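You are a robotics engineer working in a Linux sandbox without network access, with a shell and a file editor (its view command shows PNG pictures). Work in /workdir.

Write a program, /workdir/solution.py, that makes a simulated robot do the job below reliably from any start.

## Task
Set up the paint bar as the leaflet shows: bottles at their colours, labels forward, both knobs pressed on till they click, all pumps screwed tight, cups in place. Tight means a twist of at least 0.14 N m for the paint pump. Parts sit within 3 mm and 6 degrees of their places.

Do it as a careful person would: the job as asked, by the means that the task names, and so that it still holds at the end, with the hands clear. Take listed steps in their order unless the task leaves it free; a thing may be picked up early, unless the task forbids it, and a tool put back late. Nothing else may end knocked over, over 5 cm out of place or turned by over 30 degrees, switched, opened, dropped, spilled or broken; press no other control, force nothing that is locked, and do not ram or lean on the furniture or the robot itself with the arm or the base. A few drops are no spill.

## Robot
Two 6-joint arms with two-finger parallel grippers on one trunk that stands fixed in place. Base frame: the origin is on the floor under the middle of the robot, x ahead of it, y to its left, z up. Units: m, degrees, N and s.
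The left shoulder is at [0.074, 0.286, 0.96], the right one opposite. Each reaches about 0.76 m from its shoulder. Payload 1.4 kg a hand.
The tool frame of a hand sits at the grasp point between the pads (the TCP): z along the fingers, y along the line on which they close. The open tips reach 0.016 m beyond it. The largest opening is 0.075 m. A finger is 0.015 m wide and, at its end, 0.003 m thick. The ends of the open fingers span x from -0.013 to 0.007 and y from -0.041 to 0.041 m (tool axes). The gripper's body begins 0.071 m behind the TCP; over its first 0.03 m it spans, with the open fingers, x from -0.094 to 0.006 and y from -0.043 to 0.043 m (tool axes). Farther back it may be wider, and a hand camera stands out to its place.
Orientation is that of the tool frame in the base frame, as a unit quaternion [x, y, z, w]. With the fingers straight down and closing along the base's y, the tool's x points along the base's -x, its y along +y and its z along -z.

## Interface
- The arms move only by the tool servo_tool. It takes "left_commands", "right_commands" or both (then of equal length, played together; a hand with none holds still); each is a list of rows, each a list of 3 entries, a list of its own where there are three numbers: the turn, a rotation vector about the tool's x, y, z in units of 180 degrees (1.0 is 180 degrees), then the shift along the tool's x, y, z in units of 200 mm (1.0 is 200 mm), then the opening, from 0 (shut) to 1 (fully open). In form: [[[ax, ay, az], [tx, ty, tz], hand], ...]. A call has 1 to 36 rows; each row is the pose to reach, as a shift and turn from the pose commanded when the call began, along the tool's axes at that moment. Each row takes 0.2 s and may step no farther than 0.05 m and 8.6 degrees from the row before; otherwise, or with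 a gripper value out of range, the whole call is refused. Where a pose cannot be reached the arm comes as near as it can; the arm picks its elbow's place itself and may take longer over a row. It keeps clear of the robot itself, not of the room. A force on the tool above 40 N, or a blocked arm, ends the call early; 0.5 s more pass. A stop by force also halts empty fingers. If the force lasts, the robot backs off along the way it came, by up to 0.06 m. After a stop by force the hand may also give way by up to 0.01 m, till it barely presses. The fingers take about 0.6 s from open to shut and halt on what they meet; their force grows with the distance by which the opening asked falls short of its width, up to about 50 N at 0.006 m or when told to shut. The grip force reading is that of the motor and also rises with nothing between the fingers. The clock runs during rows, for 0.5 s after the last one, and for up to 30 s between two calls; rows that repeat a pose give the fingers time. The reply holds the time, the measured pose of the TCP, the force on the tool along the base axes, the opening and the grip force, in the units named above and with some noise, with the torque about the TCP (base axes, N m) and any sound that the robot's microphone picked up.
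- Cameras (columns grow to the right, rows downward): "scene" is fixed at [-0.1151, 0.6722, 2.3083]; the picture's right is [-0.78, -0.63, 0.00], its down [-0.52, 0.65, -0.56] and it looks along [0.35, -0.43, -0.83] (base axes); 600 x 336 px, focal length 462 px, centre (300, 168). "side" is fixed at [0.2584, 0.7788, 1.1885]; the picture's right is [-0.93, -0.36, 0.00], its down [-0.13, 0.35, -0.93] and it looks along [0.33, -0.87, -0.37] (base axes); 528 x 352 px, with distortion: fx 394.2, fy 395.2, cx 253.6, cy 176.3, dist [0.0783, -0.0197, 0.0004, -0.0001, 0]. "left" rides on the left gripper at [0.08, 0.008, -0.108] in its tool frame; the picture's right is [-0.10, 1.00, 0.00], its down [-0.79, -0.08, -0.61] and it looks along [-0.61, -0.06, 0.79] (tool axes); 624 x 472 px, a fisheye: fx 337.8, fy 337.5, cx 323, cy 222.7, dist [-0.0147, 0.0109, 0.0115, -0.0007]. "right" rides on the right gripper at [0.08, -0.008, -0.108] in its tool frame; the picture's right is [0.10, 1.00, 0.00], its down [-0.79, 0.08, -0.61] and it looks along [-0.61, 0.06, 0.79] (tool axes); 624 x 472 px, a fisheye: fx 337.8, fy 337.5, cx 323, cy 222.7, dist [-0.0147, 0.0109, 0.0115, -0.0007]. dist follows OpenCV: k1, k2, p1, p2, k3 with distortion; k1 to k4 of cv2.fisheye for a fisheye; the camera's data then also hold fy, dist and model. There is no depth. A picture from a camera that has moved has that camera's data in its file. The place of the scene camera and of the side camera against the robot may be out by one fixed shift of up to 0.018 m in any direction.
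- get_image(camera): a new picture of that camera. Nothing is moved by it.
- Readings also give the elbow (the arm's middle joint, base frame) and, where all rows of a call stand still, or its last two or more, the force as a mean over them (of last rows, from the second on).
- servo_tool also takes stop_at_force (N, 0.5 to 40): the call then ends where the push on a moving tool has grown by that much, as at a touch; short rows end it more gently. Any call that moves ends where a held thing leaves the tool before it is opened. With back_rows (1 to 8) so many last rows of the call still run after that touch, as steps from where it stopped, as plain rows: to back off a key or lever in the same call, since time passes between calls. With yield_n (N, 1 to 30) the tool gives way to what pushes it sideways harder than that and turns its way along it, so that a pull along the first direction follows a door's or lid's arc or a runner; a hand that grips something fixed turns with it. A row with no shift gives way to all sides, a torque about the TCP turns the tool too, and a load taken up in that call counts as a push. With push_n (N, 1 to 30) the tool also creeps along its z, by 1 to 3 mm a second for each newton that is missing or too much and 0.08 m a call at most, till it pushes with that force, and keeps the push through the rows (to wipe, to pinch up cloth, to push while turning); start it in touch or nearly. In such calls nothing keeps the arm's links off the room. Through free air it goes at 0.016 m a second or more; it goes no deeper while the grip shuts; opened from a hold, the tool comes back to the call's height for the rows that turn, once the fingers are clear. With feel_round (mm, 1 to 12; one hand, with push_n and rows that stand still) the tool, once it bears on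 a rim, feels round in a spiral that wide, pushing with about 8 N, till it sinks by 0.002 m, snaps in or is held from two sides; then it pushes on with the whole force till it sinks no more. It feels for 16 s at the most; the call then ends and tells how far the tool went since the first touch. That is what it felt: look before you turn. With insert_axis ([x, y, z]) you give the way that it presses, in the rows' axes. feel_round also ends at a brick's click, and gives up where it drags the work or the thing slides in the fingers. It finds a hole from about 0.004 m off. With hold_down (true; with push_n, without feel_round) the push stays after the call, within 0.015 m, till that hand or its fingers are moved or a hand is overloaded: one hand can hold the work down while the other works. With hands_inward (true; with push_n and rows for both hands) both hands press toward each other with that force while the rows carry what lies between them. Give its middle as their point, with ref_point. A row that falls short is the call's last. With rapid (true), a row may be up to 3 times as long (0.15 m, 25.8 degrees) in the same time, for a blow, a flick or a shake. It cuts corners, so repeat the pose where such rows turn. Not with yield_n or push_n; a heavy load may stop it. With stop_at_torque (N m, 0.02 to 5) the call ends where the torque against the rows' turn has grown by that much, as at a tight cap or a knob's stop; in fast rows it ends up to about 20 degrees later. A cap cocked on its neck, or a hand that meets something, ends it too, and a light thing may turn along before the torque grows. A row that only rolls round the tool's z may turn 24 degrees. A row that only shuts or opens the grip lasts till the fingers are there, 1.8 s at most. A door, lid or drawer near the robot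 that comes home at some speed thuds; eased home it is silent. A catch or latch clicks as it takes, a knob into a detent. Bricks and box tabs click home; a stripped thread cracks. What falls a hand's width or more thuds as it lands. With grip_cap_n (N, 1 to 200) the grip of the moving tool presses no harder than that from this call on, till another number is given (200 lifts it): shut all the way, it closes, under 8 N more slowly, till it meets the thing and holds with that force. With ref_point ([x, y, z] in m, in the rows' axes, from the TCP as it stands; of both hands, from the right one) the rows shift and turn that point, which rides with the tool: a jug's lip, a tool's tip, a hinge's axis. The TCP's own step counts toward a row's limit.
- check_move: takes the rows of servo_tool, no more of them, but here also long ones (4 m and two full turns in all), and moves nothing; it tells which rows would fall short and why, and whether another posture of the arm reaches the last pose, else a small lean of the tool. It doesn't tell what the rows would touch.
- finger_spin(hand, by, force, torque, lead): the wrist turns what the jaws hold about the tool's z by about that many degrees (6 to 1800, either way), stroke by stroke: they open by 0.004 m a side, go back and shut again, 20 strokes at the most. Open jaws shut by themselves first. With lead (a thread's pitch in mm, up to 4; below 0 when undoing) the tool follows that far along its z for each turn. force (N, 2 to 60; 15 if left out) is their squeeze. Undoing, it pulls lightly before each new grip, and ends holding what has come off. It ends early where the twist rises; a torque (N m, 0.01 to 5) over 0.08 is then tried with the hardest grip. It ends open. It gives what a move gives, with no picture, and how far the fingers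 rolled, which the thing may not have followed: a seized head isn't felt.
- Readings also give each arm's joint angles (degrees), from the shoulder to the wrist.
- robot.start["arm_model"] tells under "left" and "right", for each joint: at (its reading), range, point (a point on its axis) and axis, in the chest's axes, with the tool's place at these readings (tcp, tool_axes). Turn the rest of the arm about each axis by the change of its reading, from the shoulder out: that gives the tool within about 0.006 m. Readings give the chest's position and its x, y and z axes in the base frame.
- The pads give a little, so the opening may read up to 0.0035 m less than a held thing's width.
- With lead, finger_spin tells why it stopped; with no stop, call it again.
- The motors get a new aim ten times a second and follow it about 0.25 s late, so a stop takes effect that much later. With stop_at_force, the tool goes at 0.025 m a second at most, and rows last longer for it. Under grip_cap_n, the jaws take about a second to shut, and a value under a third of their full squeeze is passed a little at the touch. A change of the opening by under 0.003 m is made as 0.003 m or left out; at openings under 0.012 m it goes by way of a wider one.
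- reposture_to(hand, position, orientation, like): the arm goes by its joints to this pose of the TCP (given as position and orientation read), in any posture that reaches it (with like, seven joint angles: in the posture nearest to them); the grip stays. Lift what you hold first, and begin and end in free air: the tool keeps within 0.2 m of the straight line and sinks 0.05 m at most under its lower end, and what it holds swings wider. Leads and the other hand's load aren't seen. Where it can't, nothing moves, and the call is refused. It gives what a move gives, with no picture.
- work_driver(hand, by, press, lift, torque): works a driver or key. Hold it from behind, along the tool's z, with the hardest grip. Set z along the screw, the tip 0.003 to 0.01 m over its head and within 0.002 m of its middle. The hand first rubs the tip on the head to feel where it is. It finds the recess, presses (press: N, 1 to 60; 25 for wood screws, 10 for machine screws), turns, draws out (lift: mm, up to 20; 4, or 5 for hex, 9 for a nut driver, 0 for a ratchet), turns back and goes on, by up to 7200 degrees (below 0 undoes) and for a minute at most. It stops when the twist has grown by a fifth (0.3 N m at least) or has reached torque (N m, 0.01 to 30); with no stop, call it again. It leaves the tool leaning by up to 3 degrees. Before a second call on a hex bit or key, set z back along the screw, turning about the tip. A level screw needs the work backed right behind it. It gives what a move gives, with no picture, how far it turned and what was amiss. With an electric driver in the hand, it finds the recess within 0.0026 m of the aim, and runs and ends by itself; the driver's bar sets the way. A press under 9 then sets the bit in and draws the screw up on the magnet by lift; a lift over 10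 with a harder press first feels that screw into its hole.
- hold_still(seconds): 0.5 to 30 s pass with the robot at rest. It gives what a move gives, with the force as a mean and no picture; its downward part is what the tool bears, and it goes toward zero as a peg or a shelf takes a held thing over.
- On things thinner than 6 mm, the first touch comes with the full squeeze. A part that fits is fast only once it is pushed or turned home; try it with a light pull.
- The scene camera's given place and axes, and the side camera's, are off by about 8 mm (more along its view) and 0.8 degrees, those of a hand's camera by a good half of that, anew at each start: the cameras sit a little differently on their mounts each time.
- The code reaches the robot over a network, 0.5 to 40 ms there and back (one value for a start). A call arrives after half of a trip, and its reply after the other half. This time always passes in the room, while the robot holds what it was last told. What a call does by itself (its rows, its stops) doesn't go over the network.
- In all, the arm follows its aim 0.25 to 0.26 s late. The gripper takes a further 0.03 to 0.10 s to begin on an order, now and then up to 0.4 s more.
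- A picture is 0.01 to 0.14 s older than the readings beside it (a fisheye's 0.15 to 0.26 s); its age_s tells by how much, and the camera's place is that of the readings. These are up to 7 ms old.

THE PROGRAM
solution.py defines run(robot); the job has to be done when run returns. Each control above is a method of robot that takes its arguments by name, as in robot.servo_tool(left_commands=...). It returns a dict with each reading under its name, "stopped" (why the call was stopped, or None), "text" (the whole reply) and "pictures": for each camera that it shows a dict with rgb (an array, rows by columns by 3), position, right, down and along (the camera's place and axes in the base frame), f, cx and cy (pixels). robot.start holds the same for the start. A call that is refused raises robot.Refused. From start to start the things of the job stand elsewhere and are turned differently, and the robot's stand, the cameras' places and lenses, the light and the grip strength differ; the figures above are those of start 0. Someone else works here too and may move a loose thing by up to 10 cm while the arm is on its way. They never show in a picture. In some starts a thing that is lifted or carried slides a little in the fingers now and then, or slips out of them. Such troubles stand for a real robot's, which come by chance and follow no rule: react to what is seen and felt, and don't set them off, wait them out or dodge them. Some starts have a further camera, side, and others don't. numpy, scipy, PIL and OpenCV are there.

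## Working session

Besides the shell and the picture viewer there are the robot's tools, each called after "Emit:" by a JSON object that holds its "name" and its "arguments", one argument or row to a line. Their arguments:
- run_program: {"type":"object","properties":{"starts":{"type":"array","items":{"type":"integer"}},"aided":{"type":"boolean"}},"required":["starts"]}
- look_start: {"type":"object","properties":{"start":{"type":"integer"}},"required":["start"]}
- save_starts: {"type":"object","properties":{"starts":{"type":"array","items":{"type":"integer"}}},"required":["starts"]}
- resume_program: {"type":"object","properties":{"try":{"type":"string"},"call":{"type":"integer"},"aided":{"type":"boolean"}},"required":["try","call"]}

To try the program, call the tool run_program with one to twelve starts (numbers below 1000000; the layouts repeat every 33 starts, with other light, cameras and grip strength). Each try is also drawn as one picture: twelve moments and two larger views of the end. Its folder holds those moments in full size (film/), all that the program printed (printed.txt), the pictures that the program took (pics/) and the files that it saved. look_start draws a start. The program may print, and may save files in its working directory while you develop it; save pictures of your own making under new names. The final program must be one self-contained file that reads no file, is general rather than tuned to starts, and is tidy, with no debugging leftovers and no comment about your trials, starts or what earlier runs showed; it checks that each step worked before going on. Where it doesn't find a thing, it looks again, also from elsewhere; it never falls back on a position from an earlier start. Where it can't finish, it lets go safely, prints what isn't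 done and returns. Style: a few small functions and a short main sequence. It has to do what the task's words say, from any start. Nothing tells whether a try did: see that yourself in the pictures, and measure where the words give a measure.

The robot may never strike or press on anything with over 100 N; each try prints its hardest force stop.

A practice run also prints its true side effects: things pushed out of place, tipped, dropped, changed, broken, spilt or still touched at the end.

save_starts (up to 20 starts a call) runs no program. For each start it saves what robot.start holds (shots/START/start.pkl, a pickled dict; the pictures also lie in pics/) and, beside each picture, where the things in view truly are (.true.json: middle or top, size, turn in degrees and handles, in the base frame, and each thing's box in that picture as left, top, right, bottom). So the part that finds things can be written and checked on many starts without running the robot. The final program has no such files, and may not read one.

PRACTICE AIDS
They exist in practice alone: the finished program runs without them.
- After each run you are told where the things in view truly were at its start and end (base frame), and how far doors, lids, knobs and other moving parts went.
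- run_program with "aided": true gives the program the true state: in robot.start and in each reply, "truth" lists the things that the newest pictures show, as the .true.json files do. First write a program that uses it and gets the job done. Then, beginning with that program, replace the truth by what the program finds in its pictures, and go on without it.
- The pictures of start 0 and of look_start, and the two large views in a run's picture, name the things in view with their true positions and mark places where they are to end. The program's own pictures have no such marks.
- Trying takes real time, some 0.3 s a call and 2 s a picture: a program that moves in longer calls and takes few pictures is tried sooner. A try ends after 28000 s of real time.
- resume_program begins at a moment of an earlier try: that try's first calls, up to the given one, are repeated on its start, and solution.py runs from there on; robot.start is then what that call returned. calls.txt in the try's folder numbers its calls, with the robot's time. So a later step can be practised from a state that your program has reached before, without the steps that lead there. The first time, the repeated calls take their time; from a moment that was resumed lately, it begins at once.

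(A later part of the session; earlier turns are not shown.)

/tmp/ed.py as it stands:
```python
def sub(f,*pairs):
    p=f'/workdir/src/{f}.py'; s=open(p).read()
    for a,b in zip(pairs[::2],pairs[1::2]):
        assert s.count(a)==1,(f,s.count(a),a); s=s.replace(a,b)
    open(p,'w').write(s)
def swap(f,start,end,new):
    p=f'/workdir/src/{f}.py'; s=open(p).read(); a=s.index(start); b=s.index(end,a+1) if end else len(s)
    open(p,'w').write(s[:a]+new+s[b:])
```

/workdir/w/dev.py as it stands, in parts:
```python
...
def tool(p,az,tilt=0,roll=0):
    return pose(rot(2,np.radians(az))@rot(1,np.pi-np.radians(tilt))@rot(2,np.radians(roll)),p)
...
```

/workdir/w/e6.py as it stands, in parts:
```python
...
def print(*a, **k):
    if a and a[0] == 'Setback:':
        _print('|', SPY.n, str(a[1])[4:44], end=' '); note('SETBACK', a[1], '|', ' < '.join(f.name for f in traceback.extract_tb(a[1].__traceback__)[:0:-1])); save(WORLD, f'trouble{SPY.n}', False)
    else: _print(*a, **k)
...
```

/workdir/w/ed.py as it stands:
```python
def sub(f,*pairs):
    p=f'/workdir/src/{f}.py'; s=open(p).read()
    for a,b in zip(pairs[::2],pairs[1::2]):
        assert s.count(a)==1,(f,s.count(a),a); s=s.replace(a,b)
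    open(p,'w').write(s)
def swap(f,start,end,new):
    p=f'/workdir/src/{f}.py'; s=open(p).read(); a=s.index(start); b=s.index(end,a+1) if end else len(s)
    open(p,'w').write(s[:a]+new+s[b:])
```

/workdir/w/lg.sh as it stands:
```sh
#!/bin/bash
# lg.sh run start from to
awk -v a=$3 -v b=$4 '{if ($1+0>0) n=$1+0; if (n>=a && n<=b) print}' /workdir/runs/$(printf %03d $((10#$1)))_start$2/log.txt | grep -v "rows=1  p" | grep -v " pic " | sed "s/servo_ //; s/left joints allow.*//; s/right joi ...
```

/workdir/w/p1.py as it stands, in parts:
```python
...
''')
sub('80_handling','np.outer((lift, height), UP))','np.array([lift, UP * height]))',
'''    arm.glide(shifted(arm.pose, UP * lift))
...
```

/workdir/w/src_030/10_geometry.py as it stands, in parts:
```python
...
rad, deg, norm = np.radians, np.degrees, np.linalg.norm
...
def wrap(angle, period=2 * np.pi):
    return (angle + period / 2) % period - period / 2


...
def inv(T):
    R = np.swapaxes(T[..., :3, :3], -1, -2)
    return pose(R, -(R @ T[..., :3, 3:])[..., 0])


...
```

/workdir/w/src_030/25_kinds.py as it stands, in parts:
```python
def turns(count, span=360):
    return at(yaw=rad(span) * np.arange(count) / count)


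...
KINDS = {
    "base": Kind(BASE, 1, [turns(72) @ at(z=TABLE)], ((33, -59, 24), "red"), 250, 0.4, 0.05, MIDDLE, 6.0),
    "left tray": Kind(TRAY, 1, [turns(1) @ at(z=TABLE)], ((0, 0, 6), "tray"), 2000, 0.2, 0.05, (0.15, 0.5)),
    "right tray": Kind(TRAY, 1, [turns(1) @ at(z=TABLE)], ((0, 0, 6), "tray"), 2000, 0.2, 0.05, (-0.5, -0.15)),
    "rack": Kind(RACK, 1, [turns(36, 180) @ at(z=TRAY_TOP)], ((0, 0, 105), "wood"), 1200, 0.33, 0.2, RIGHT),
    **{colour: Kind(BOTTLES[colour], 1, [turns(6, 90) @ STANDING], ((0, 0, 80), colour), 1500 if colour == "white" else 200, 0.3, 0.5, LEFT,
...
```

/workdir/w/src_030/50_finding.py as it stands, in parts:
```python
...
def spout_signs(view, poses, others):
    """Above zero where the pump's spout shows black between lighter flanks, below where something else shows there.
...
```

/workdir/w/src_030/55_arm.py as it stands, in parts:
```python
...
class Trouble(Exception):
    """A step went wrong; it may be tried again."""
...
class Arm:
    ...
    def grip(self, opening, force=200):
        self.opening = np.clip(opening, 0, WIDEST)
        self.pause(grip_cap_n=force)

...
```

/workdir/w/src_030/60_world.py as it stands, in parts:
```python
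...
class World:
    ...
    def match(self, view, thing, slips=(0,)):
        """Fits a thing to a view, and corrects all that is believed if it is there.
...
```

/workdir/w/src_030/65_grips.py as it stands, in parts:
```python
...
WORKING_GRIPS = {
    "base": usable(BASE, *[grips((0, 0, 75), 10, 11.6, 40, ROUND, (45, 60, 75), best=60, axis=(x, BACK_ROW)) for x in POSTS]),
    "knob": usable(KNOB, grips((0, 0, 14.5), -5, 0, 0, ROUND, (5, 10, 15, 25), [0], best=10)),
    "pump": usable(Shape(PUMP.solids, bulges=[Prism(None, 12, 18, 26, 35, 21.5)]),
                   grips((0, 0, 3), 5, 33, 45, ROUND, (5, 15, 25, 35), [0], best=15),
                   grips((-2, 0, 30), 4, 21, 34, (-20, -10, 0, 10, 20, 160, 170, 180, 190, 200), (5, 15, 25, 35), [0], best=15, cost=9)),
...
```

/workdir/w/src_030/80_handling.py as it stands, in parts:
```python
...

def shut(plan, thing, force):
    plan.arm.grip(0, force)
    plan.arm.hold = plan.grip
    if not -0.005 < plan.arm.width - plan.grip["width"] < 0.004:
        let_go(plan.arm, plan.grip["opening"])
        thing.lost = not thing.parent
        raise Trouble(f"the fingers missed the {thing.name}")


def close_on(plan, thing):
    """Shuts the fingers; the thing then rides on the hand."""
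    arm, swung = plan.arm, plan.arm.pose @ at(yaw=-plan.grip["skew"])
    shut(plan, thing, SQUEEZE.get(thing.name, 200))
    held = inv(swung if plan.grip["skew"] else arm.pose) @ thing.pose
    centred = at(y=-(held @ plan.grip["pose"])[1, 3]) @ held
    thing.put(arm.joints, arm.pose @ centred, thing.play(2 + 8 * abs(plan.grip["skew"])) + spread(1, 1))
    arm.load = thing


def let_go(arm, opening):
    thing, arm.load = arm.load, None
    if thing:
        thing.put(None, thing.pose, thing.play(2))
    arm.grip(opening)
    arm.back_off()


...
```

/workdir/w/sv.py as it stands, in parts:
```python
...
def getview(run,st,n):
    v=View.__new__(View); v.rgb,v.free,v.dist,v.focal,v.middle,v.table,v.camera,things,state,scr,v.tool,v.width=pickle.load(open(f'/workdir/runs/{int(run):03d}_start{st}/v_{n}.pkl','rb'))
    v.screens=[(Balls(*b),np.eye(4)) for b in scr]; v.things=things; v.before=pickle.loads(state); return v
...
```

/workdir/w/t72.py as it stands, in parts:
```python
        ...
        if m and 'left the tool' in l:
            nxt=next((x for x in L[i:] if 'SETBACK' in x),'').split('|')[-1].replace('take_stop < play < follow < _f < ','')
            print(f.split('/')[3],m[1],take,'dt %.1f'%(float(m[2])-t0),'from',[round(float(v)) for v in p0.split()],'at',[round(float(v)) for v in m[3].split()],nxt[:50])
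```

```bash
cd /workdir/w; W=230 bash lg.sh 30 115 1334 1358; echo; W=230 bash lg.sh 30 115 60 70
```

```text
1334 t=1874.3 r rows=4 p=[ 448.6 -139.7 932.5] F=[0.0, -0.6, 0.5] w=44.8 err=[ 1. -0.4 1.6] 0.4 
# done None
# [pump9] call 1334 t=1874 cpu=131
1335 t=1878.0 r rows=12 p=[ 431.1 -144.6 979.1] F=[-0.4, -1.2, -0.9] w=44.8 err=[-1.6 1.6 4.1] 0.3 
1336 t=1881.9 r rows=17 p=[ 654.3 -411.6 804.5] F=[1.3, -2.0, 0.4] w=44.8 err=[0.2 0.3 1.8] 0.4 
# look 1338 r pum 0.31/102!(2)
1339 t=1884.6 r rows=6 p=[ 649.7 -377.3 825.6] F=[1.4, -1.4, -1.0] w=44.8 err=[-2. 0.7 -3.3] 0.5 
1340 t=1886.9 r rows=9 p=[ 627.9 -417.9 851.5] F=[-2.3, 0.0, 0.9] w=44.8 err=[2.4 1.2 2.1] 0.6 
# look 1342 r pum 0.47/130(2) kno 0.48/9!(2)
# take pump right cost 5.1 tilt 35 w 6 signs [ 2.3 1. -5. -7.7]
1343 t=1896.4 r rows=1 {'grip_cap_n': 200} p=[ 628. -418.2 851.6] F=[-0.2, 0.3, -0.7] w=20.1 
1344 t=1901.6 r rows=23 p=[ 601.1 -375.4 844.6] F=[1.5, -0.8, 0.0] w=20.1 err=[-0.4 -0.2 -0.4] 0.3 
1345 t=1902.7 r rows=3 p=[ 602.6 -374.2 807.4] F=[-2.4, 1.0, -0.4] w=20.1 err=[1.1 1. 2.4] 0.6 
# look 1347 r pum 0.53/81(1)
1348 t=1904.7 r rows=3 p=[ 608. -381.3 787.7] F=[-1.7, 0.4, 0.0] w=20.1 err=[-1.1 0.8 -0.4] 0.4 
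1349 t=1905.6 r rows=2 p=[ 611.5 -384.6 788.6] F=[-2.1, 0.5, -1.1] w=20.1 err=[ 2.8 -0. 0.4] 0.4 
# look 1351 r pum 0.56/63(2)
1352 t=1907.6 r rows=3 p=[ 614.9 -396.6 771. ] F=[-1.5, 0.4, -0.2] w=20.1 err=[-0.3 -1.3 -1.1] 0.3 
1353 t=1908.9 r rows=1 {'grip_cap_n': 30} p=[ 617.3 -397.3 775.8] F=[0.0, 0.3, 0.2] w=4.6 stopped in row 1 (right hand): the held thing left the tool; the comma 
# SETBACK the right arm was stopped in row 1 (right hand): the held thing left the tool; the commanded pose is now the measured one | take_stop < play < pause < grip < shut < close_on < take < take < take_for < fetch < install
# [trouble1353] call 1353 t=1909 cpu=140
1354 t=1910.3 r rows=4 p=[ 604.2 -375.8 804.8] F=[0.7, -0.2, 0.3] w=4.6 err=[-0.3 1.3 -3.3] 0.5 
1355 t=1911.5 r rows=3 p=[ 583.5 -373. 844.6] F=[1.1, 0.1, 1.0] w=4.6 err=[-1. -0.2 -0.3] 0.2 
1356 t=1914.8 r rows=14 p=[ 262.9 -471.4 1029.8] F=[0.1, 0.1, 0.7] w=4.6 err=[-3.9 2.2 -0.2] 0.5 
1357 t=1917.1 l rows=9 p=[ 395.3 295.8 1006.2] F=[-0.2, 0.2, 0.6] w=74.9 err=[ 1.1 2.5 -1.6] 0.4 

60 t=98.1 r rows=24 p=[ 266. -472.4 1029.3] F=[1.2, -0.4, 0.7] w=74.9 err=[-0.8 1.2 -0.7] 0.3 
61 t=103.1 l rows=22 p=[591.1 330. 923.2] F=[-1.6, -0.3, -0.1] w=74.9 err=[2.7 0.3 1.5] 0.6 
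64 t=108.8 l rows=22 p=[ 266.1 472.4 1029. ] F=[0.7, 0.7, -0.3] w=74.9 err=[-0.7 -1.2 -1. ] 0.8 
# missing []
# [survey] call 64 t=109 cpu=28
65 t=114.1 r rows=1 {'grip_cap_n': 200} p=[ 265.2 -472.5 1029.1] F=[0.8, 0.1, 0.4] w=36.1 
66 t=117.7 r rows=15 p=[ 393.4 -173. 811.2] F=[-0.9, -0.3, 0.0] w=36.1 err=[ 1.7 -0.6 1. ] 0.6 
# look 68 r bas 0.09/163!(4)
# SETBACK the base is not where it was | reach_for < carry_base < place_base < install
# [trouble68] call 68 t=118 cpu=29
69 t=122.1 r rows=15 p=[ 265.3 -474.9 1032.1] F=[0.6, 0.4, -0.5] w=36.1 err=[-1.5 -1.3 2.1] 0.5 
70 t=124.2 l rows=8 p=[362.7 296.4 996.9] F=[-0.2, 0.4, 0.5] w=74.9 err=[-2.4 -1. -1.1] 0.5 
```

```bash
cd /workdir/w; grep -H SETBACK ../runs/030*/log.txt | grep -v "no pump" | sed 's/.*start//; s/\/log.txt:#  SETBACK//; s/the commanded pose is now the measured one//; s/ < install//; s/ < follow < _f//' | cut -c1-200
```

```text
110 the right arm has met something | review < glide < settle < reach_for < turn_once < screw_on
111 the right arm has met something | review < glide < settle < reach_for < turn_once < screw_on
112 the knob is not where it was | reach_for < take < take < take_for < fetch
113 the left arm has met something | review < glide < settle < reach_for < turn_once < screw_on
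113 the right arm was stopped in row 10 (right hand): the held thing left the tool;  | take_stop < play < twist_on < turn_once < screw_on
113 the left arm was stopped in row 7 (left hand): the held thing left the tool;  | take_stop < play < twist_on < turn_once < screw_on
115 the base is not where it was | reach_for < carry_base < place_base
115 the fingers do not get round the pump | reach_for < turn_once < screw_on
115 the right arm was stopped in row 2 (right hand): the held thing left the tool;  | take_stop < play < glide < turn_once < screw_on
115 the right arm was stopped in row 1 (right hand): the held thing left the tool;  | take_stop < play < pause < grip < shut < close_on < take < take < take_for < fetch
116 the left arm was stopped in row 9 (left hand): the held thing left the tool;  | take_stop < play < twist_on < turn_once < screw_on
116 the right arm has met something | review < glide < settle < reach_for < turn_once < screw_on
116 the right arm has met something | review < glide < settle < reach_for < turn_once < screw_on
117 the white is the wrong way round | line_up < lower_in < insert
117 the knob does not sit in its seat | insert
117 the right arm has met something | review < glide < settle < reach_for < take < take < take_for < fetch
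117 the pump is not where it was | reach_for < take < take < take_for < fetch
118 the fingers missed the pump | shut < turn_once < screw_on
119 the base is not where it was | insert
119 the right arm has met something | review < glide < settle < reach_for < turn_once < screw_on
119 the right arm was stopped in row 10 (right hand): the held thing left the tool;  | take_stop < play < twist_on < turn_once < screw_on
```

```bash
cd /workdir/w; cat > /tmp/p.py <<'E'
from ed import *
swap('80_handling','def shut(plan','def close_on','''def shut(plan, thing, force):
    """Shuts the fingers on the thing. If they are stopped, or end too wide or too narrow, they open again."""
    plan.arm.hold = plan.grip
    with suppress(Trouble):
        plan.arm.grip(0, force)
        if -0.005 < plan.arm.width - plan.grip["width"] < 0.004:
            return
    thing.lost = not thing.parent
    let_go(plan.arm, plan.grip["opening"])
    raise Trouble(f"the fingers missed the {thing.name}")


''')
E
python /tmp/p.py; for a in "110 1194" "111 1126" "113 620" "116 1206" "116 1269" "119 973"; do set -- $a; echo "== $a"; W=200 bash lg.sh 30 $1 $(($2-12)) $2 | grep -v trouble | tail -9; done
```

```text
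== 110 1194
# turned 120 twist [0.09] [1.5 1.4 1. ] None
1187 t=1687.0 r rows=2 p=[443.7 -77.3 893. ] F=[-0.4, 0.5, -0.3] w=31.8 err=[ 0. -0.1 0.3] 0.0 P[0. 0. 0.]
1188 t=1688.0 r rows=1 {'grip_cap_n': 200} p=[444.1 -77.9 893. ] F=[-0.6, -0.4, -1.0] w=44.7 
1189 t=1689.3 r rows=4 p=[441.8 -78.2 933.6] F=[-1.0, -0.4, -0.9] w=44.7 err=[1.3 0. 0.8] 0.3 
1190 t=1692.3 r rows=11 p=[437.1 -82.5 935.4] F=[0.5, -0.2, -0.5] w=44.7 err=[-1.9 -0.9 1.9] 0.3 
# look 1192 r bas 0.64/179(1) pum 0.48/64(0) blu 0.57/13(1) red 0.62/8(1) pla 0.51/28(1) kno 0.68/30(1) pum 0.43/35(0)
1193 t=1694.5 r rows=3 p=[437.9 -81. 929.8] F=[2.5, 0.0, 8.9] w=44.5 
1194 t=1695.8 r rows=4 p=[437.8 -81.9 942.3] F=[-1.1, -0.7, 0.1] w=44.7 err=[-1.3 -2.9 28.2] 0.7 
# SETBACK the right arm has met something | review < follow < _f < glide < settle < reach_for < turn_once < screw_on < install
== 111 1126
1118 t=1597.7 r rows=2 p=[430. -68.5 891.7] F=[1.3, 1.0, -0.3] w=31.7 err=[0. 0.1 0.2] 0.1 P[0. 0. 0.]
1119 t=1598.6 r rows=1 {'grip_cap_n': 200} p=[427.9 -70.1 891.8] F=[-0.7, -0.9, -0.3] w=44.6 
1120 t=1599.9 r rows=4 p=[423.6 -70.3 927.2] F=[0.9, 0.0, -0.8] w=44.6 err=[-1.6 -1.6 -4.5] 0.7 
1121 t=1602.9 r rows=11 p=[427.8 -69.2 938.1] F=[-1.3, -0.7, -0.1] w=44.6 err=[0.5 0.8 4.1] 0.4 
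# look 1123 r bas 0.63/154(1) pum 0.55/64(1) blu 0.62/63(1) red 0.51/13(0) yel 0.59/13(1) pla 0.60/77(0) kno 0.76/30(2) kno 0.70/21(1) pum 0.60/71(1) pum 0.57/44(1)
1124 t=1604.9 r rows=3 p=[429.8 -67.2 929.6] F=[0.2, -0.2, 6.1] w=44.5 err=[ 1.9 0.6 15.8] 1.6 
1125 t=1606.0 r rows=3 p=[429.6 -67.1 929.5] F=[1.8, -0.4, 7.8] w=44.5 
1126 t=1607.3 r rows=4 p=[429.7 -66.9 929.7] F=[0.7, 0.1, 6.8] w=44.5 err=[ 1.9 0.8 15.9] 1.6 
# SETBACK the right arm has met something | review < follow < _f < glide < settle < reach_for < turn_once < screw_on < install
== 113 620
612 t=853.6 l rows=2 p=[434. 53.2 890.9] F=[0.0, 0.0, 0.2] w=31.6 err=[0.1 0.4 0.2] 0.2 P[0. 0. 0.]
613 t=854.5 l rows=1 {'grip_cap_n': 200} p=[434.2 53.1 891. ] F=[1.2, 0.0, 0.0] w=44.6 
614 t=855.9 l rows=4 p=[431.7 57.7 929.6] F=[0.0, -1.3, -1.4] w=44.6 err=[-0.9 1.2 -1.2] 0.5 
615 t=858.8 l rows=11 p=[429.7 59.3 936. ] F=[-2.3, 1.2, 0.9] w=44.6 err=[1. 1.3 1.9] 0.2 
# look 617 l bas 0.65/151(1) pum 0.53/63(0) red 0.54/50(2) yel 0.62/51(1) whi 0.95/13(2) pla 0.63/101(0) kno 0.72/30(1)
618 t=860.9 l rows=3 p=[431.2 58.7 930.4] F=[-0.2, -0.6, 6.7] w=44.6 err=[ 1. 0.1 16.2] 1.5 
619 t=861.8 l rows=2 p=[430.8 58.4 929.8] F=[-0.3, -0.5, 7.3] w=44.6 
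620 t=862.9 l rows=3 p=[431.3 58.9 930.5] F=[0.9, -0.9, 6.0] w=44.6 err=[ 1.1 0.5 16.4] 1.5 
# SETBACK the left arm has met something | review < follow < _f < glide < settle < reach_for < turn_once < screw_on < install
== 116 1206
1197 t=1704.5 r rows=15 p=[ 412.9 -87.3 1102.9] F=[0.5, 0.7, -0.1] w=45.5 err=[-0.8 0.3 4.3] 0.3 
1198 t=1710.0 r rows=25 p=[ 441.5 -135.5 930.9] F=[0.4, 0.2, -0.6] w=45.5 err=[ 0.6 -1.1 -1.1] 0.2 
# look 1200 r bas 0.55/151(1) pum 0.60/64(0) blu 0.84/13(2) red 0.85/13(1) pla 0.41/49!(1) kno 0.81/30(1) pum 0.66/14(1) pum 0.81/11(0)
1201 t=1712.0 r rows=3 p=[ 441.2 -134. 913. ] F=[1.0, 0.6, 0.8] w=45.5 err=[1. 0.6 1.3] 0.4 
1202 t=1712.9 r rows=2 p=[ 440.9 -132.9 911.6] F=[0.2, 0.2, 2.1] w=45.5 err=[ 1.5 -0.1 -0.1] 0.4 
# look 1204 r bas 0.46/139(2) pum 0.53/64(1) blu 0.88/13(1) red 0.92/13(0) yel 0.76/13(1) pla 0.42/51!(1) kno 0.77/30(2) pum 0.82/8(0)
1205 t=1715.0 r rows=3 p=[ 443.8 -127.9 909.4] F=[-0.3, -1.2, 11.0] w=45.5 
1206 t=1716.3 r rows=4 p=[ 437.5 -132.9 912.1] F=[-1.5, -1.1, 0.4] w=45.5 err=[-0.2 -1.3 20.5] 0.6 
# SETBACK the right arm has met something | review < follow < _f < glide < settle < reach_for < turn_once < screw_on < install
== 116 1269
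1260 t=1778.6 r rows=1 {'grip_cap_n': 200} p=[ 266. -472.1 1029.1] F=[0.0, -0.4, 0.2] w=45.1 
1261 t=1784.4 r rows=26 p=[ 438.3 -136. 929.5] F=[-1.9, -0.3, -0.2] w=45.1 err=[-3.4 -1.5 -1.4] 0.7 
# look 1263 r bas 0.58/148(1) pum 0.57/64(1) blu 0.83/13(2) red 0.83/13(1) pla 0.47/51(0) kno 0.78/30(1) pum 0.78/14(1) pum 0.84/12(0)
1264 t=1786.4 r rows=3 p=[ 441.8 -131.8 911.9] F=[1.9, -0.1, 2.1] w=44.8 err=[ 2.5 0.6 -0.2] 0.1 
1265 t=1787.3 r rows=2 p=[ 441.1 -131.8 912. ] F=[1.3, -0.9, 1.3] w=45.1 err=[ 2. -0.1 -0.1] 0.4 
# look 1267 r bas 0.48/139(1) pum 0.53/64(1) blu 0.85/13(1) red 0.91/13(0) yel 0.79/13(0) pla 0.46/46(1) kno 0.72/30(1) pum 0.85/9(0)
1268 t=1789.4 r rows=3 p=[ 445.1 -128.1 909.7] F=[-0.6, -0.5, 9.8] w=44.8 
1269 t=1790.7 r rows=4 p=[ 437.9 -132.4 912.6] F=[-0.6, -0.6, -0.4] w=45.1 err=[-0.1 -1.6 20.3] 0.7 
# SETBACK the right arm has met something | review < follow < _f < glide < settle < reach_for < turn_once < screw_on < install
== 119 973
964 t=1372.5 r rows=15 p=[415.2 -9.2 987.8] F=[0.3, -0.3, 0.5] w=44.8 err=[-0.3 0.5 -0.2] 0.3 
965 t=1377.8 r rows=24 p=[433.3 -66.2 935.3] F=[-1.5, -0.9, 0.5] w=44.8 err=[-0.2 -0.8 2.1] 0.1 
# look 967 r bas 0.63/135(2) pum 0.57/62(1) blu 0.65/50(1) red 0.86/13(1) yel 0.80/13(0) whi 0.77/13(1) pla 0.51/55(0) kno 0.62/9!(1) kno 0.45/17!(0) pum 0.79/13(1) pum 0.76/14(0)
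968 t=1379.9 r rows=3 p=[434. -64.7 912.9] F=[1.0, -0.4, -0.1] w=44.8 err=[ 2.1 0. -0.3] 0.3 
969 t=1380.8 r rows=2 p=[433.7 -65.1 913.2] F=[0.5, 0.2, 0.8] w=44.8 err=[ 1.3 0.4 -0. ] 0.3 
# look 971 r bas 0.54/121(1) pum 0.52/64(0) blu 0.62/50(1) red 0.92/13(1) yel 0.87/13(0) whi 0.77/13(1) pla 0.50/53(0) kno 0.41/20!(0) pum 0.72/9(1)
972 t=1382.8 r rows=3 p=[434.6 -58.6 909.9] F=[-0.2, 0.0, 9.9] w=44.8 
973 t=1384.2 r rows=4 p=[429.7 -66. 919.2] F=[-1.2, 0.2, 0.3] w=44.8 err=[-0.6 -3.4 25.6] 0.6 
# SETBACK the right arm has met something | review < follow < _f < glide < settle < reach_for < turn_once < screw_on < install
```

```bash
cd /workdir/w; cat sv.py; python sv.py 30 110 1192:pump 1192 && cp a.png /tmp/s1.png; python sv.py 30 116 1200:pump 1204:pump 1267:pump && cp a.png /tmp/s2.png
```

```text
# sv.py run start calls... : overlay of belief on looks ; call:name crops round a thing
from vis import *
def getview(run,st,n):
    v=View.__new__(View); v.rgb,v.free,v.dist,v.focal,v.middle,v.table,v.camera,things,state,scr,v.tool,v.width=pickle.load(open(f'/workdir/runs/{int(run):03d}_start{st}/v_{n}.pkl','rb'))
    v.screens=[(Balls(*b),np.eye(4)) for b in scr]; v.things=things; v.before=pickle.loads(state); return v
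def show(v,name=None,scale=1.5,half=80):
    S=[(KINDS[n].shape,T) for n,T in v.things if 'tray' not in n and n!='leaflet']
    if name: scale=450/(2*half)
    im=draw(v,[(s,T,(0,255,0)) for s,T in S],scale,S+v.screens)
    if name:
        c=min((apply(T,KINDS[n].shape.centre) for n,T in v.things if n==name),key=lambda p:norm(v.pixels(p)-(312,200))+300*norm(p-v.camera[:3,3])); c=(v.pixels(c)*scale).astype(int); h=225
        im=cv2.copyMakeBorder(im,h,h,h,h,0); c=np.clip(c,0,[im.shape[1]-2*h,im.shape[0]-2*h]); im=im[c[1]:c[1]+2*h,c[0]:c[0]+2*h]
    return im
if __name__=='__main__':
    ims=[]; run,st=sys.argv[1:3]; labels=[]
    for a in sys.argv[3:]:
        if '/' in a: run,st=a.split('/'); continue
        n,*r=a.split(':'); ims.append(show(getview(run,st,n),r[0] if r else None,1.1,int(r[1]) if len(r)>1 else 80)); labels.append(f'{st}.{n}')
    sheet(ims,3 if ims[0].shape[1]==450 else 2,'/workdir/w/a.png',labels)
```

```bash
cd /workdir/w; python sv.py 30 110 1192:pump:90 30/111 1123:pump:90 30/113 617:pump:90 30/116 1204:pump:90 1267:pump:90 30/119 971:pump:90
```

```text
(no output)
```

View /workdir/w/a.png

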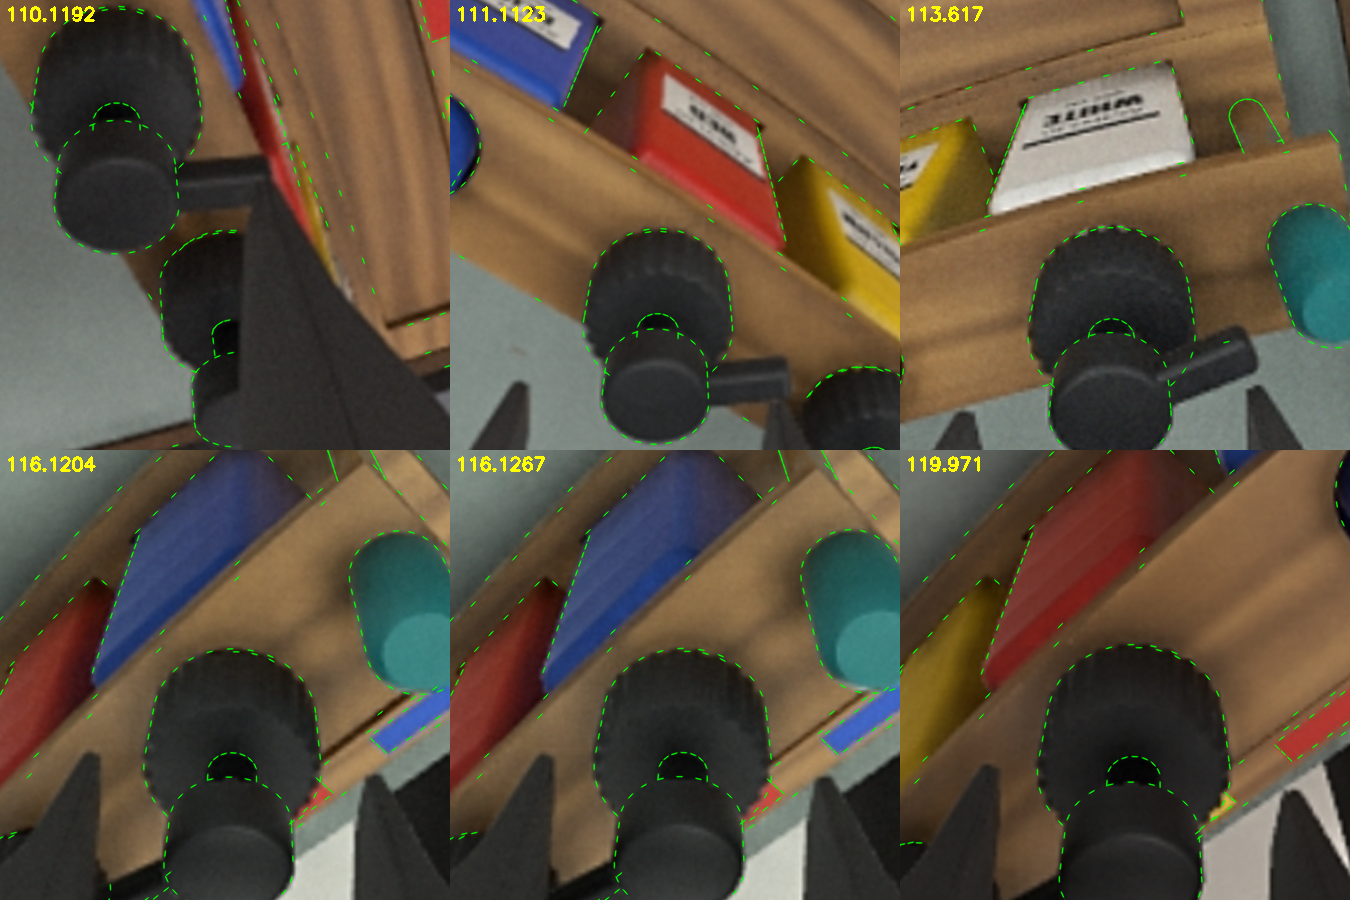

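```bash
cd /workdir/w; cat ../src/50_finding.py | sed -n '/^def .*sign\|^def spout\|^SIGNS\|^FACES/,$p' | head -75; grep -n "^PUMP" -A6 ../src/20_shapes.py; for a in "110 1194" "111 1126" "113 620" "116 1206" "119 973"; do set -- $a; echo "== $a"; W=100 bash lg.sh 30 $1 $(($2-130)) $2 | grep -E "stroke|turned|take pump|sits" | tail -14 | sed -E 's/#  //; s/twist//; s/\[[^]]*\] None//; s/None//' | tr '\n' ';' | tr -s ' '; echo; done
```

```text
def label_sign(view, T, others):
    """Above zero where the bottle's front shows print, below where it is plain."""
    points = apply(T, np.stack(grid(np.linspace(-0.012, 0.012, 7), [-0.024], np.linspace(0.04, 0.072, 14)), 1))
    facing, seen = -T[:3, 1] @ unit(view.camera[:3, 3] - points[0]), view.sees(points, others).reshape(7, 14).all(1)
    if facing < 0.2 or seen.sum() < 3:
        return 0.0
    light = np.log(view.colours(view.pixels(points)).mean(-1) + 10).reshape(7, 14)[seen]
    return seen.mean() * facing * np.clip(np.median(abs(light[:, 2:] - light[:, :-2]).mean(1)) / 0.06 - 1, -1, 1)


def hole_sign(view, T, others):
    """Above zero where the knob's lower end is dark in its middle, below where it is plain."""
    points = apply(T, np.concatenate([apply(turns(8), (radius, 0, -0.0145)) for radius in (0.0015, 0.0054)]))
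    facing = -T[:3, 2] @ unit(view.camera[:3, 3] - points[0])
    if facing < 0.3 or not view.sees(points, others).all():
        return 0.0
    middle, rim = np.log(view.colours(view.pixels(points))[:, 1:].mean(-1) + 3).reshape(2, 8)
    return facing ** 2 * np.clip((np.median(rim) - middle.mean()) / 0.12 - 1, -1, 1)


def corner_sign(view, T, others):
    """Above zero where the knob's lower end fills the corners of its outline better than the upper one, which is chamfered."""
    sight = unit(apply(inv(T), view.camera[:3, 3]))
    end, limb, outward, along = grid((-1, 1), (-1, 1), (-0.003, 0, 0.003), (-0.0005, 0, 0.0005))
    points = apply(T, np.outer(limb * (0.0084 + outward + along), unit(np.cross(sight, UP))) + np.outer(end * (0.0137 + outward - along), UP))
    inner, corner, outer = np.moveaxis(tint(view.colours(view.pixels(points)), view.table)[:, 0].reshape(2, 2, 3, 3).mean(-1), -1, 0)
    usable = (view.sees(points, others).reshape(2, 2, 9).all(-1) & (outer - inner > 0.25)).all(0)
    fills = np.clip((outer - corner) / np.maximum(outer - inner, 0.25), 0, 1)
    return max(1 - 2 * sight[2] ** 2, 0) * np.clip((fills[0] - fills[1]) @ usable, -0.6, 0.6) / 2


def end_sign(view, T, others):
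    return (hole_sign(view, T, others) + corner_sign(view, T, others)) * min(0.22 / norm(view.camera[:3, 3] - T[:3, 3]), 1) ** 3


def spout_signs(view, poses, others):
    """Above zero where the pump's spout shows black between lighter flanks, below where something else shows there.
    Where a pump or an arm is behind it, black tells nothing."""
    eye, line = view.camera[:3, 3], apply(poses, np.linspace((0.015, 0, 0.031), (0.025, 0, 0.031), 5))
    points = line + np.multiply.outer((0, 0.009, -0.009, 0.003, -0.003), unit(np.cross(eye - line, poses[:, None, :3, 0])))
    dark = [(PUMP, poses[0])] + [each for each in others if each[0] is PUMP or isinstance(each[0], Balls)]
    clear = unhidden(eye, (2.5 * points - 1.5 * eye).reshape(-1, 3), dark).reshape(points.shape[:-1])
    tints = tint(view.colours(view.pixels(points[:3])), view.table) - PAINT_MEAN[PAINT["black"]]
    middle, *flanks = np.clip(3.2 - 5 * tints[..., 2], 0, 1) * np.clip(2 - 10 * norm(tints[..., :2], axis=-1), 0, 1)
    blot = np.minimum(middle, (flanks * clear[1:3]).sum(0) / np.maximum(clear[1:3].sum(0), 1))
    seen = view.sees(line.reshape(-1, 3), others).reshape(middle.shape) & clear[3:].all(0)
    return (seen * (middle - 0.35 - 0.65 * blot)).mean(1) * (0.4 + abs(unit(eye - poses[0, :3, 3]) @ poses[0, :3, 2]))


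def one_by_one(sign):
    return lambda view, poses, others: np.array([sign(view, T, others) for T in poses])


# The ways round that the outline does not tell apart, and the sign that does.
SIGNS = {"knob": (pose(rot(0, [0, np.pi])), one_by_one(end_sign)), "pump": (turns(36), spout_signs),
         **dict.fromkeys(COLOURS, (turns(4), one_by_one(label_sign)))}
FACES = {"knob": (0, 0, -1), "pump": (0, 0, 1), **dict.fromkeys(COLOURS, (0, -1, 0))}


156:PUMP = Shape([rod("white", 6, -107.5, -40), rod("white", 12, -33, -9), rod("black", 33, -9, 9),
157-              rod("black", 9, 9, 24.5), rod("black", 21, 24.5, 35.3)], bulges=[Prism("black", 20, 9, 26, 35, 17.5)])
158-RACK = Shape([Prism("wood", 292, 40, 97.5, 105, crisp=True)] + [Prism("wood", 8, 40, 0, 97.5, x) for x in (-142, 142)],
159-             [rod(None, 15.4, 105, 105, x) for x in (-109, -36.3, 36.3, 109)])
160-LIP = Shape([Prism("wood", 8, 250, 6, 16, 163)])
161-TRAY = Shape([Prism("tray", 330, 250, 0, 6, crisp=True), *LIP.solids])
162-LEAFLET = Shape([Prism("white", 300, 424, -2, 0, 150, crisp=True)])
== 110 1194
# turned 175 [0.01] ;# turned 200 [0.03] ;# stroke right 17 w 31.5 17.5 ;# turned 30 [0.03] ;# turned 60 [0.04] ;# turned 85 [0.03] ;# turned 110 [0.04] ;# turned 135 [0.02] ;# turned 160 [0.02] ;# stroke right 21 w 32.3 15.5 ;# turned 30 [-0.02] ;# turned 60 [0.01] ;# turned 90 [0.19, 0.18, 0.16] ;# turned 120 [0.09] ;
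== 111 1126
# turned 210 [0.05] ;# stroke right 17 w 31.7 15.6 ;# turned 30 [0.01] ;# turned 60 [-0.0] ;# turned 85 [0.02] ;# turned 110 [0.01] ;# turned 135 [0.04] ;# turned 160 [0.04] ;# stroke right 21 w 32.3 14.8 ;# turned 30 [0.03] ;# turned 60 [0.04] ;# turned 90 [-0.0] ;# turned 120 [0.2, 0.19, 0.17] ;# turned 150 [0.15, 0.15, 0.17] ;
== 113 620
# turned 195 [0.09] ;# turned 220 [0.02] ;# stroke left 16 w 32.2 14.8 ;# turned 30 [0.03] ;# turned 60 [0.03] ;# turned 90 [0.07] ;# turned 120 [0.02] ;# turned 150 [0.01] ;# stroke left 23 w 32.2 14.9 ;# turned 30 [0.05] ;# turned 60 [0.05] ;# turned 90 [0.06] ;# turned 120 [0.17, 0.21, 0.15] ;# turned 145 [0.18, 0.18, 0.25] ;
== 116 1206
# stroke right 16 w 32.2 16.6 ;# turned 30 [0.06] ;# turned 60 [0.04] ;# turned 90 [0.01] ;# turned 120 [0.05] ;# turned 150 [0.02] ;# stroke right 22 w 32.2 16.7 ;# turned 30 [0.02] ;# turned 60 [0.04] ;# turned 90 [0.04] ;# turned 120 [0.08] ;# turned 150 [0.02] ;# turned 180 [0.26, 0.24, 0.24] ;# turned 210 [0.2, 0.18, 0.17] ;
== 119 973
# turned 30 [0.04] ;# turned 60 [0.07] ;# turned 90 [0.05] ;# turned 120 [0.05] ;# turned 145 [0.06] ;# turned 170 [0.06] ;# stroke right 21 w 32.2 15.6 ;# turned 30 [0.01] ;# turned 60 [0.01] ;# turned 90 [0.03] ;# turned 120 [0.04] ;# turned 150 [0.02] ;# turned 175 [0.21, 0.23, 0.16] ;# turned 200 [0.07] ;
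```

```bash
cd /workdir/w; cat > t112.py <<'E'
from sv import *
np.set_printoptions(linewidth=220,suppress=True,precision=1)
for st,n in ((110,1192),(111,1123),(113,617),(116,1200),(116,1204),(116,1263),(119,967),(119,971)):
    v=getview(30,st,n); P=[T for k,T in v.things if k=='pump']; T=min(P,key=lambda T:norm(T[:3,3]-v.tool[:3,3]))
    others=v.screens+[(KINDS[k].shape,X) for k,X in v.things if X is not T]; s=spout_signs(v,T@turns(36),others); L=inv(v.tool)@T
    print(st,n,'believed spout in tool %.0f'%deg(np.arctan2(L[1,0],L[0,0])),'tilt %.0f'%deg(np.arccos(-v.tool[2,2])),'best turn',wrap(10*s.argmax(),360),'%.2f vs %.2f'%(s.max(),s[0]),'collar at',1e3*L[:3,3])
G=WORKING_GRIPS['pump']; G=G[G['cost']<5]; L=inv(G['pose']); 
for t in (5,15,25,35):
    m=abs(deg(np.arccos(-G['pose'][:,2,2]))-t)<1; print(t,np.sort(deg(np.arctan2(L[m,1,0],L[m,0,0])).round()).tolist())
E
python t112.py
```

```text
110 1192 believed spout in tool 40 tilt 5 best turn -30.0 0.33 vs -0.09 collar at [-3.   0.6 55.5]
111 1123 believed spout in tool 40 tilt 5 best turn -30.0 0.67 vs -0.18 collar at [ 1.1  0.8 58.3]
113 617 believed spout in tool 40 tilt 5 best turn -30.0 0.51 vs 0.00 collar at [ 1.6 -0.7 55.9]
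116 1200 believed spout in tool -160 tilt 5 best turn -30.0 0.74 vs -0.44 collar at [-0.2 -2.3 53.7]
116 1204 believed spout in tool -160 tilt 5 best turn -30.0 0.80 vs -0.43 collar at [-1.6 -0.5 34.2]
116 1263 believed spout in tool -160 tilt 5 best turn -20.0 0.73 vs -0.44 collar at [-0.2 -5.7 51.9]
119 967 believed spout in tool -160 tilt 5 best turn -20.0 0.82 vs -0.44 collar at [ 2.1 -2.2 56.4]
119 971 believed spout in tool -160 tilt 5 best turn -20.0 0.80 vs -0.43 collar at [ 0.2 -1.3 34.1]
5 [-170.0, -160.0, -40.0, -30.0, -20.0, -10.0, -0.0, 10.0, 20.0, 30.0, 40.0, 160.0, 170.0, 180.0]
15 [-170.0, -159.0, -31.0, -21.0, -10.0, -0.0, 10.0, 21.0, 31.0, 159.0, 170.0, 180.0]
25 [-169.0, -158.0, -22.0, -11.0, -0.0, 11.0, 22.0, 158.0, 169.0, 180.0]
35 [-168.0, -156.0, -145.0, -24.0, -12.0, -0.0, 12.0, 24.0, 145.0, 156.0, 168.0, 180.0]
```

```bash
cd /workdir/w; cat > t113.py <<'E'
import glob,re,sys
for f in sorted(glob.glob(f'/workdir/runs/{sys.argv[1]}_start*/log.txt')):
    out=[]; tot=0; last=0; print(f.split('/')[3])
    for l in open(f,errors='ignore'):
        if m:=re.match(r'#  stroke (\w)\w+ (\d+) w ([\d.]+) ([\d.]+)',l): tot+=last; last=0; head=f'|{m[1]}{float(m[4]):.0f}N'
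        if m:=re.match(r'#  turned (\d+) twist \[(.*?)\]',l):
            last=int(m[1]); t=[float(x) for x in m[2].split(',')]
            if t[0]>0.13 or out: out.append(f'{head} {tot+last}:{100*sum(t)/len(t):.0f}'); head=''
        if 'SETBACK' in l and out: out.append('!'+l.split('|')[0].split()[-1][:4] if 'left the tool' not in l else '!left')
        if l.startswith('#  [pump'): print('   ',' '.join(out)); out=[]; tot=last=0
E
python t113.py 030
```

```text
030_start110
    |l17N 720:23  750:21 |l16N 780:17  810:19  835:32
    |l18N 730:36
    |l16N 720:18 |r14N 750:29
    |r16N 710:18  740:9 !some |r18N 770:66
030_start111
    |l14N 710:17  735:18  760:28
    |r15N 730:27
    |r15N 710:19  740:16 !some |r14N 770:33
    |r14N 720:21  745:37
030_start112
    |l17N 730:35
    |l16N 720:23  750:36
    |l16N 730:27
    |l17N 720:24  745:26
030_start113
    |l15N 710:18  735:20 !some |r15N 765:20  795:5 |r14N 825:13  855:5  885:15 !left |l14N 915:4 !left |l15N 945:58
    |r15N 720:21  750:31
    |r15N 720:24  750:34
    |r15N 725:23  750:24
030_start114
    |r15N 720:18 |l15N 750:28
    |r15N 750:24  780:48
    |r16N 765:29
    |r16N 730:27  760:31
030_start115
    |l14N 740:17  770:17 |l16N 800:8  830:50
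    |r17N 730:11  760:16  785:19  810:11 |r17N 840:29
    |r17N 720:21 |r16N 750:23  780:17 |r15N 810:18  840:6 !left |r17N 870:23  900:50
030_start116
    |l14N 710:15 |l17N 740:20  770:28
    |r17N 720:21 |l16N 750:10  780:17  810:13  840:25 !left |l17N 870:25  895:29
    |r16N 710:16  735:21  760:21 |r16N 790:19  820:26
    |r17N 720:25  750:18 !some !some |r16N 780:14  810:44
030_start117
    |l16N 705:13  730:23 |l14N 760:27
    |r14N 720:21  750:46
    |r17N 730:35
    |r17N 720:22  750:13 |r15N 780:14  805:23  830:26
030_start118
    |l15N 730:25  760:13 |r15N 790:27
    |r16N 720:21  750:11 |r15N 780:12  810:17  840:69
    |r16N 720:23 |r15N 750:31
    |r15N 710:18  740:20 !pump |r15N 770:69
030_start119
    |r15N 710:19  735:22
    |r16N 710:17  735:34
    |r16N 715:20  740:7 !some |r16N 770:28
    |r15N 705:14  730:27 |r16N 760:16  790:12 !left |r15N 820:28
```

```bash
cd /workdir; grep -il "crack" runs/*/log.txt runs/*/printed.txt 2>/dev/null | head; for d in w/src_*; do echo $d $(grep -h "shut(plan, pump\|^SEATED\|^TIGHT" $d/80_handling.py | tr '\n' ' '); done; cat runs/0{2,3}*/log.txt | grep -o "twist \[[0-9.]*" | cut -d[ -f2 | sort -n | tail -12 | tr '\n' ' '; cat runs/030*/log.txt | grep "turned" | grep -v "None$" | head
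```

```text
w/src_016 TIGHT = 0.22 shut(plan, pump, 18)
w/src_018 TIGHT = 0.22 shut(plan, pump, 18)
w/src_020 TIGHT = 0.22 shut(plan, pump, 18)
w/src_021 SEATED, TIGHT = 0.17, 0.22 shut(plan, pump, 18)
w/src_022 SEATED, TIGHT = 0.17, 0.22 shut(plan, pump, 18)
w/src_023 SEATED, TIGHT = 0.17, 0.22 shut(plan, pump, 18)
w/src_024 SEATED, TIGHT = 0.17, 0.22 shut(plan, pump, 18)
w/src_025 SEATED, TIGHT = 0.17, 0.22 shut(plan, pump, 18)
w/src_027 SEATED, TIGHT = 0.17, 0.22 shut(plan, pump, 18)
w/src_030 SEATED, TIGHT = 0.17, 0.22 shut(plan, pump, 18)
0.69 0.69 0.69 0.7 0.7 0.7 0.73 0.74 0.74 0.75 0.76 0.82 
```

```bash
cd /workdir; ls; wc -l src/*; df -h . | tail -1
```

```text
pics
runs
shots
solution.py
src
start0
w
    13 src/00_head.py
   151 src/10_geometry.py
    39 src/15_paints.py
   164 src/20_shapes.py
    82 src/22_body.py
    35 src/25_kinds.py
   144 src/30_views.py
   125 src/40_belief.py
   126 src/50_finding.py
   193 src/55_arm.py
   295 src/60_world.py
    75 src/65_grips.py
    18 src/68_seats.py
   316 src/70_planning.py
   117 src/75_looking.py
   499 src/80_handling.py
    85 src/90_main.py
  2477 total
/dev/vda        252G   36G   46G  45% /
```

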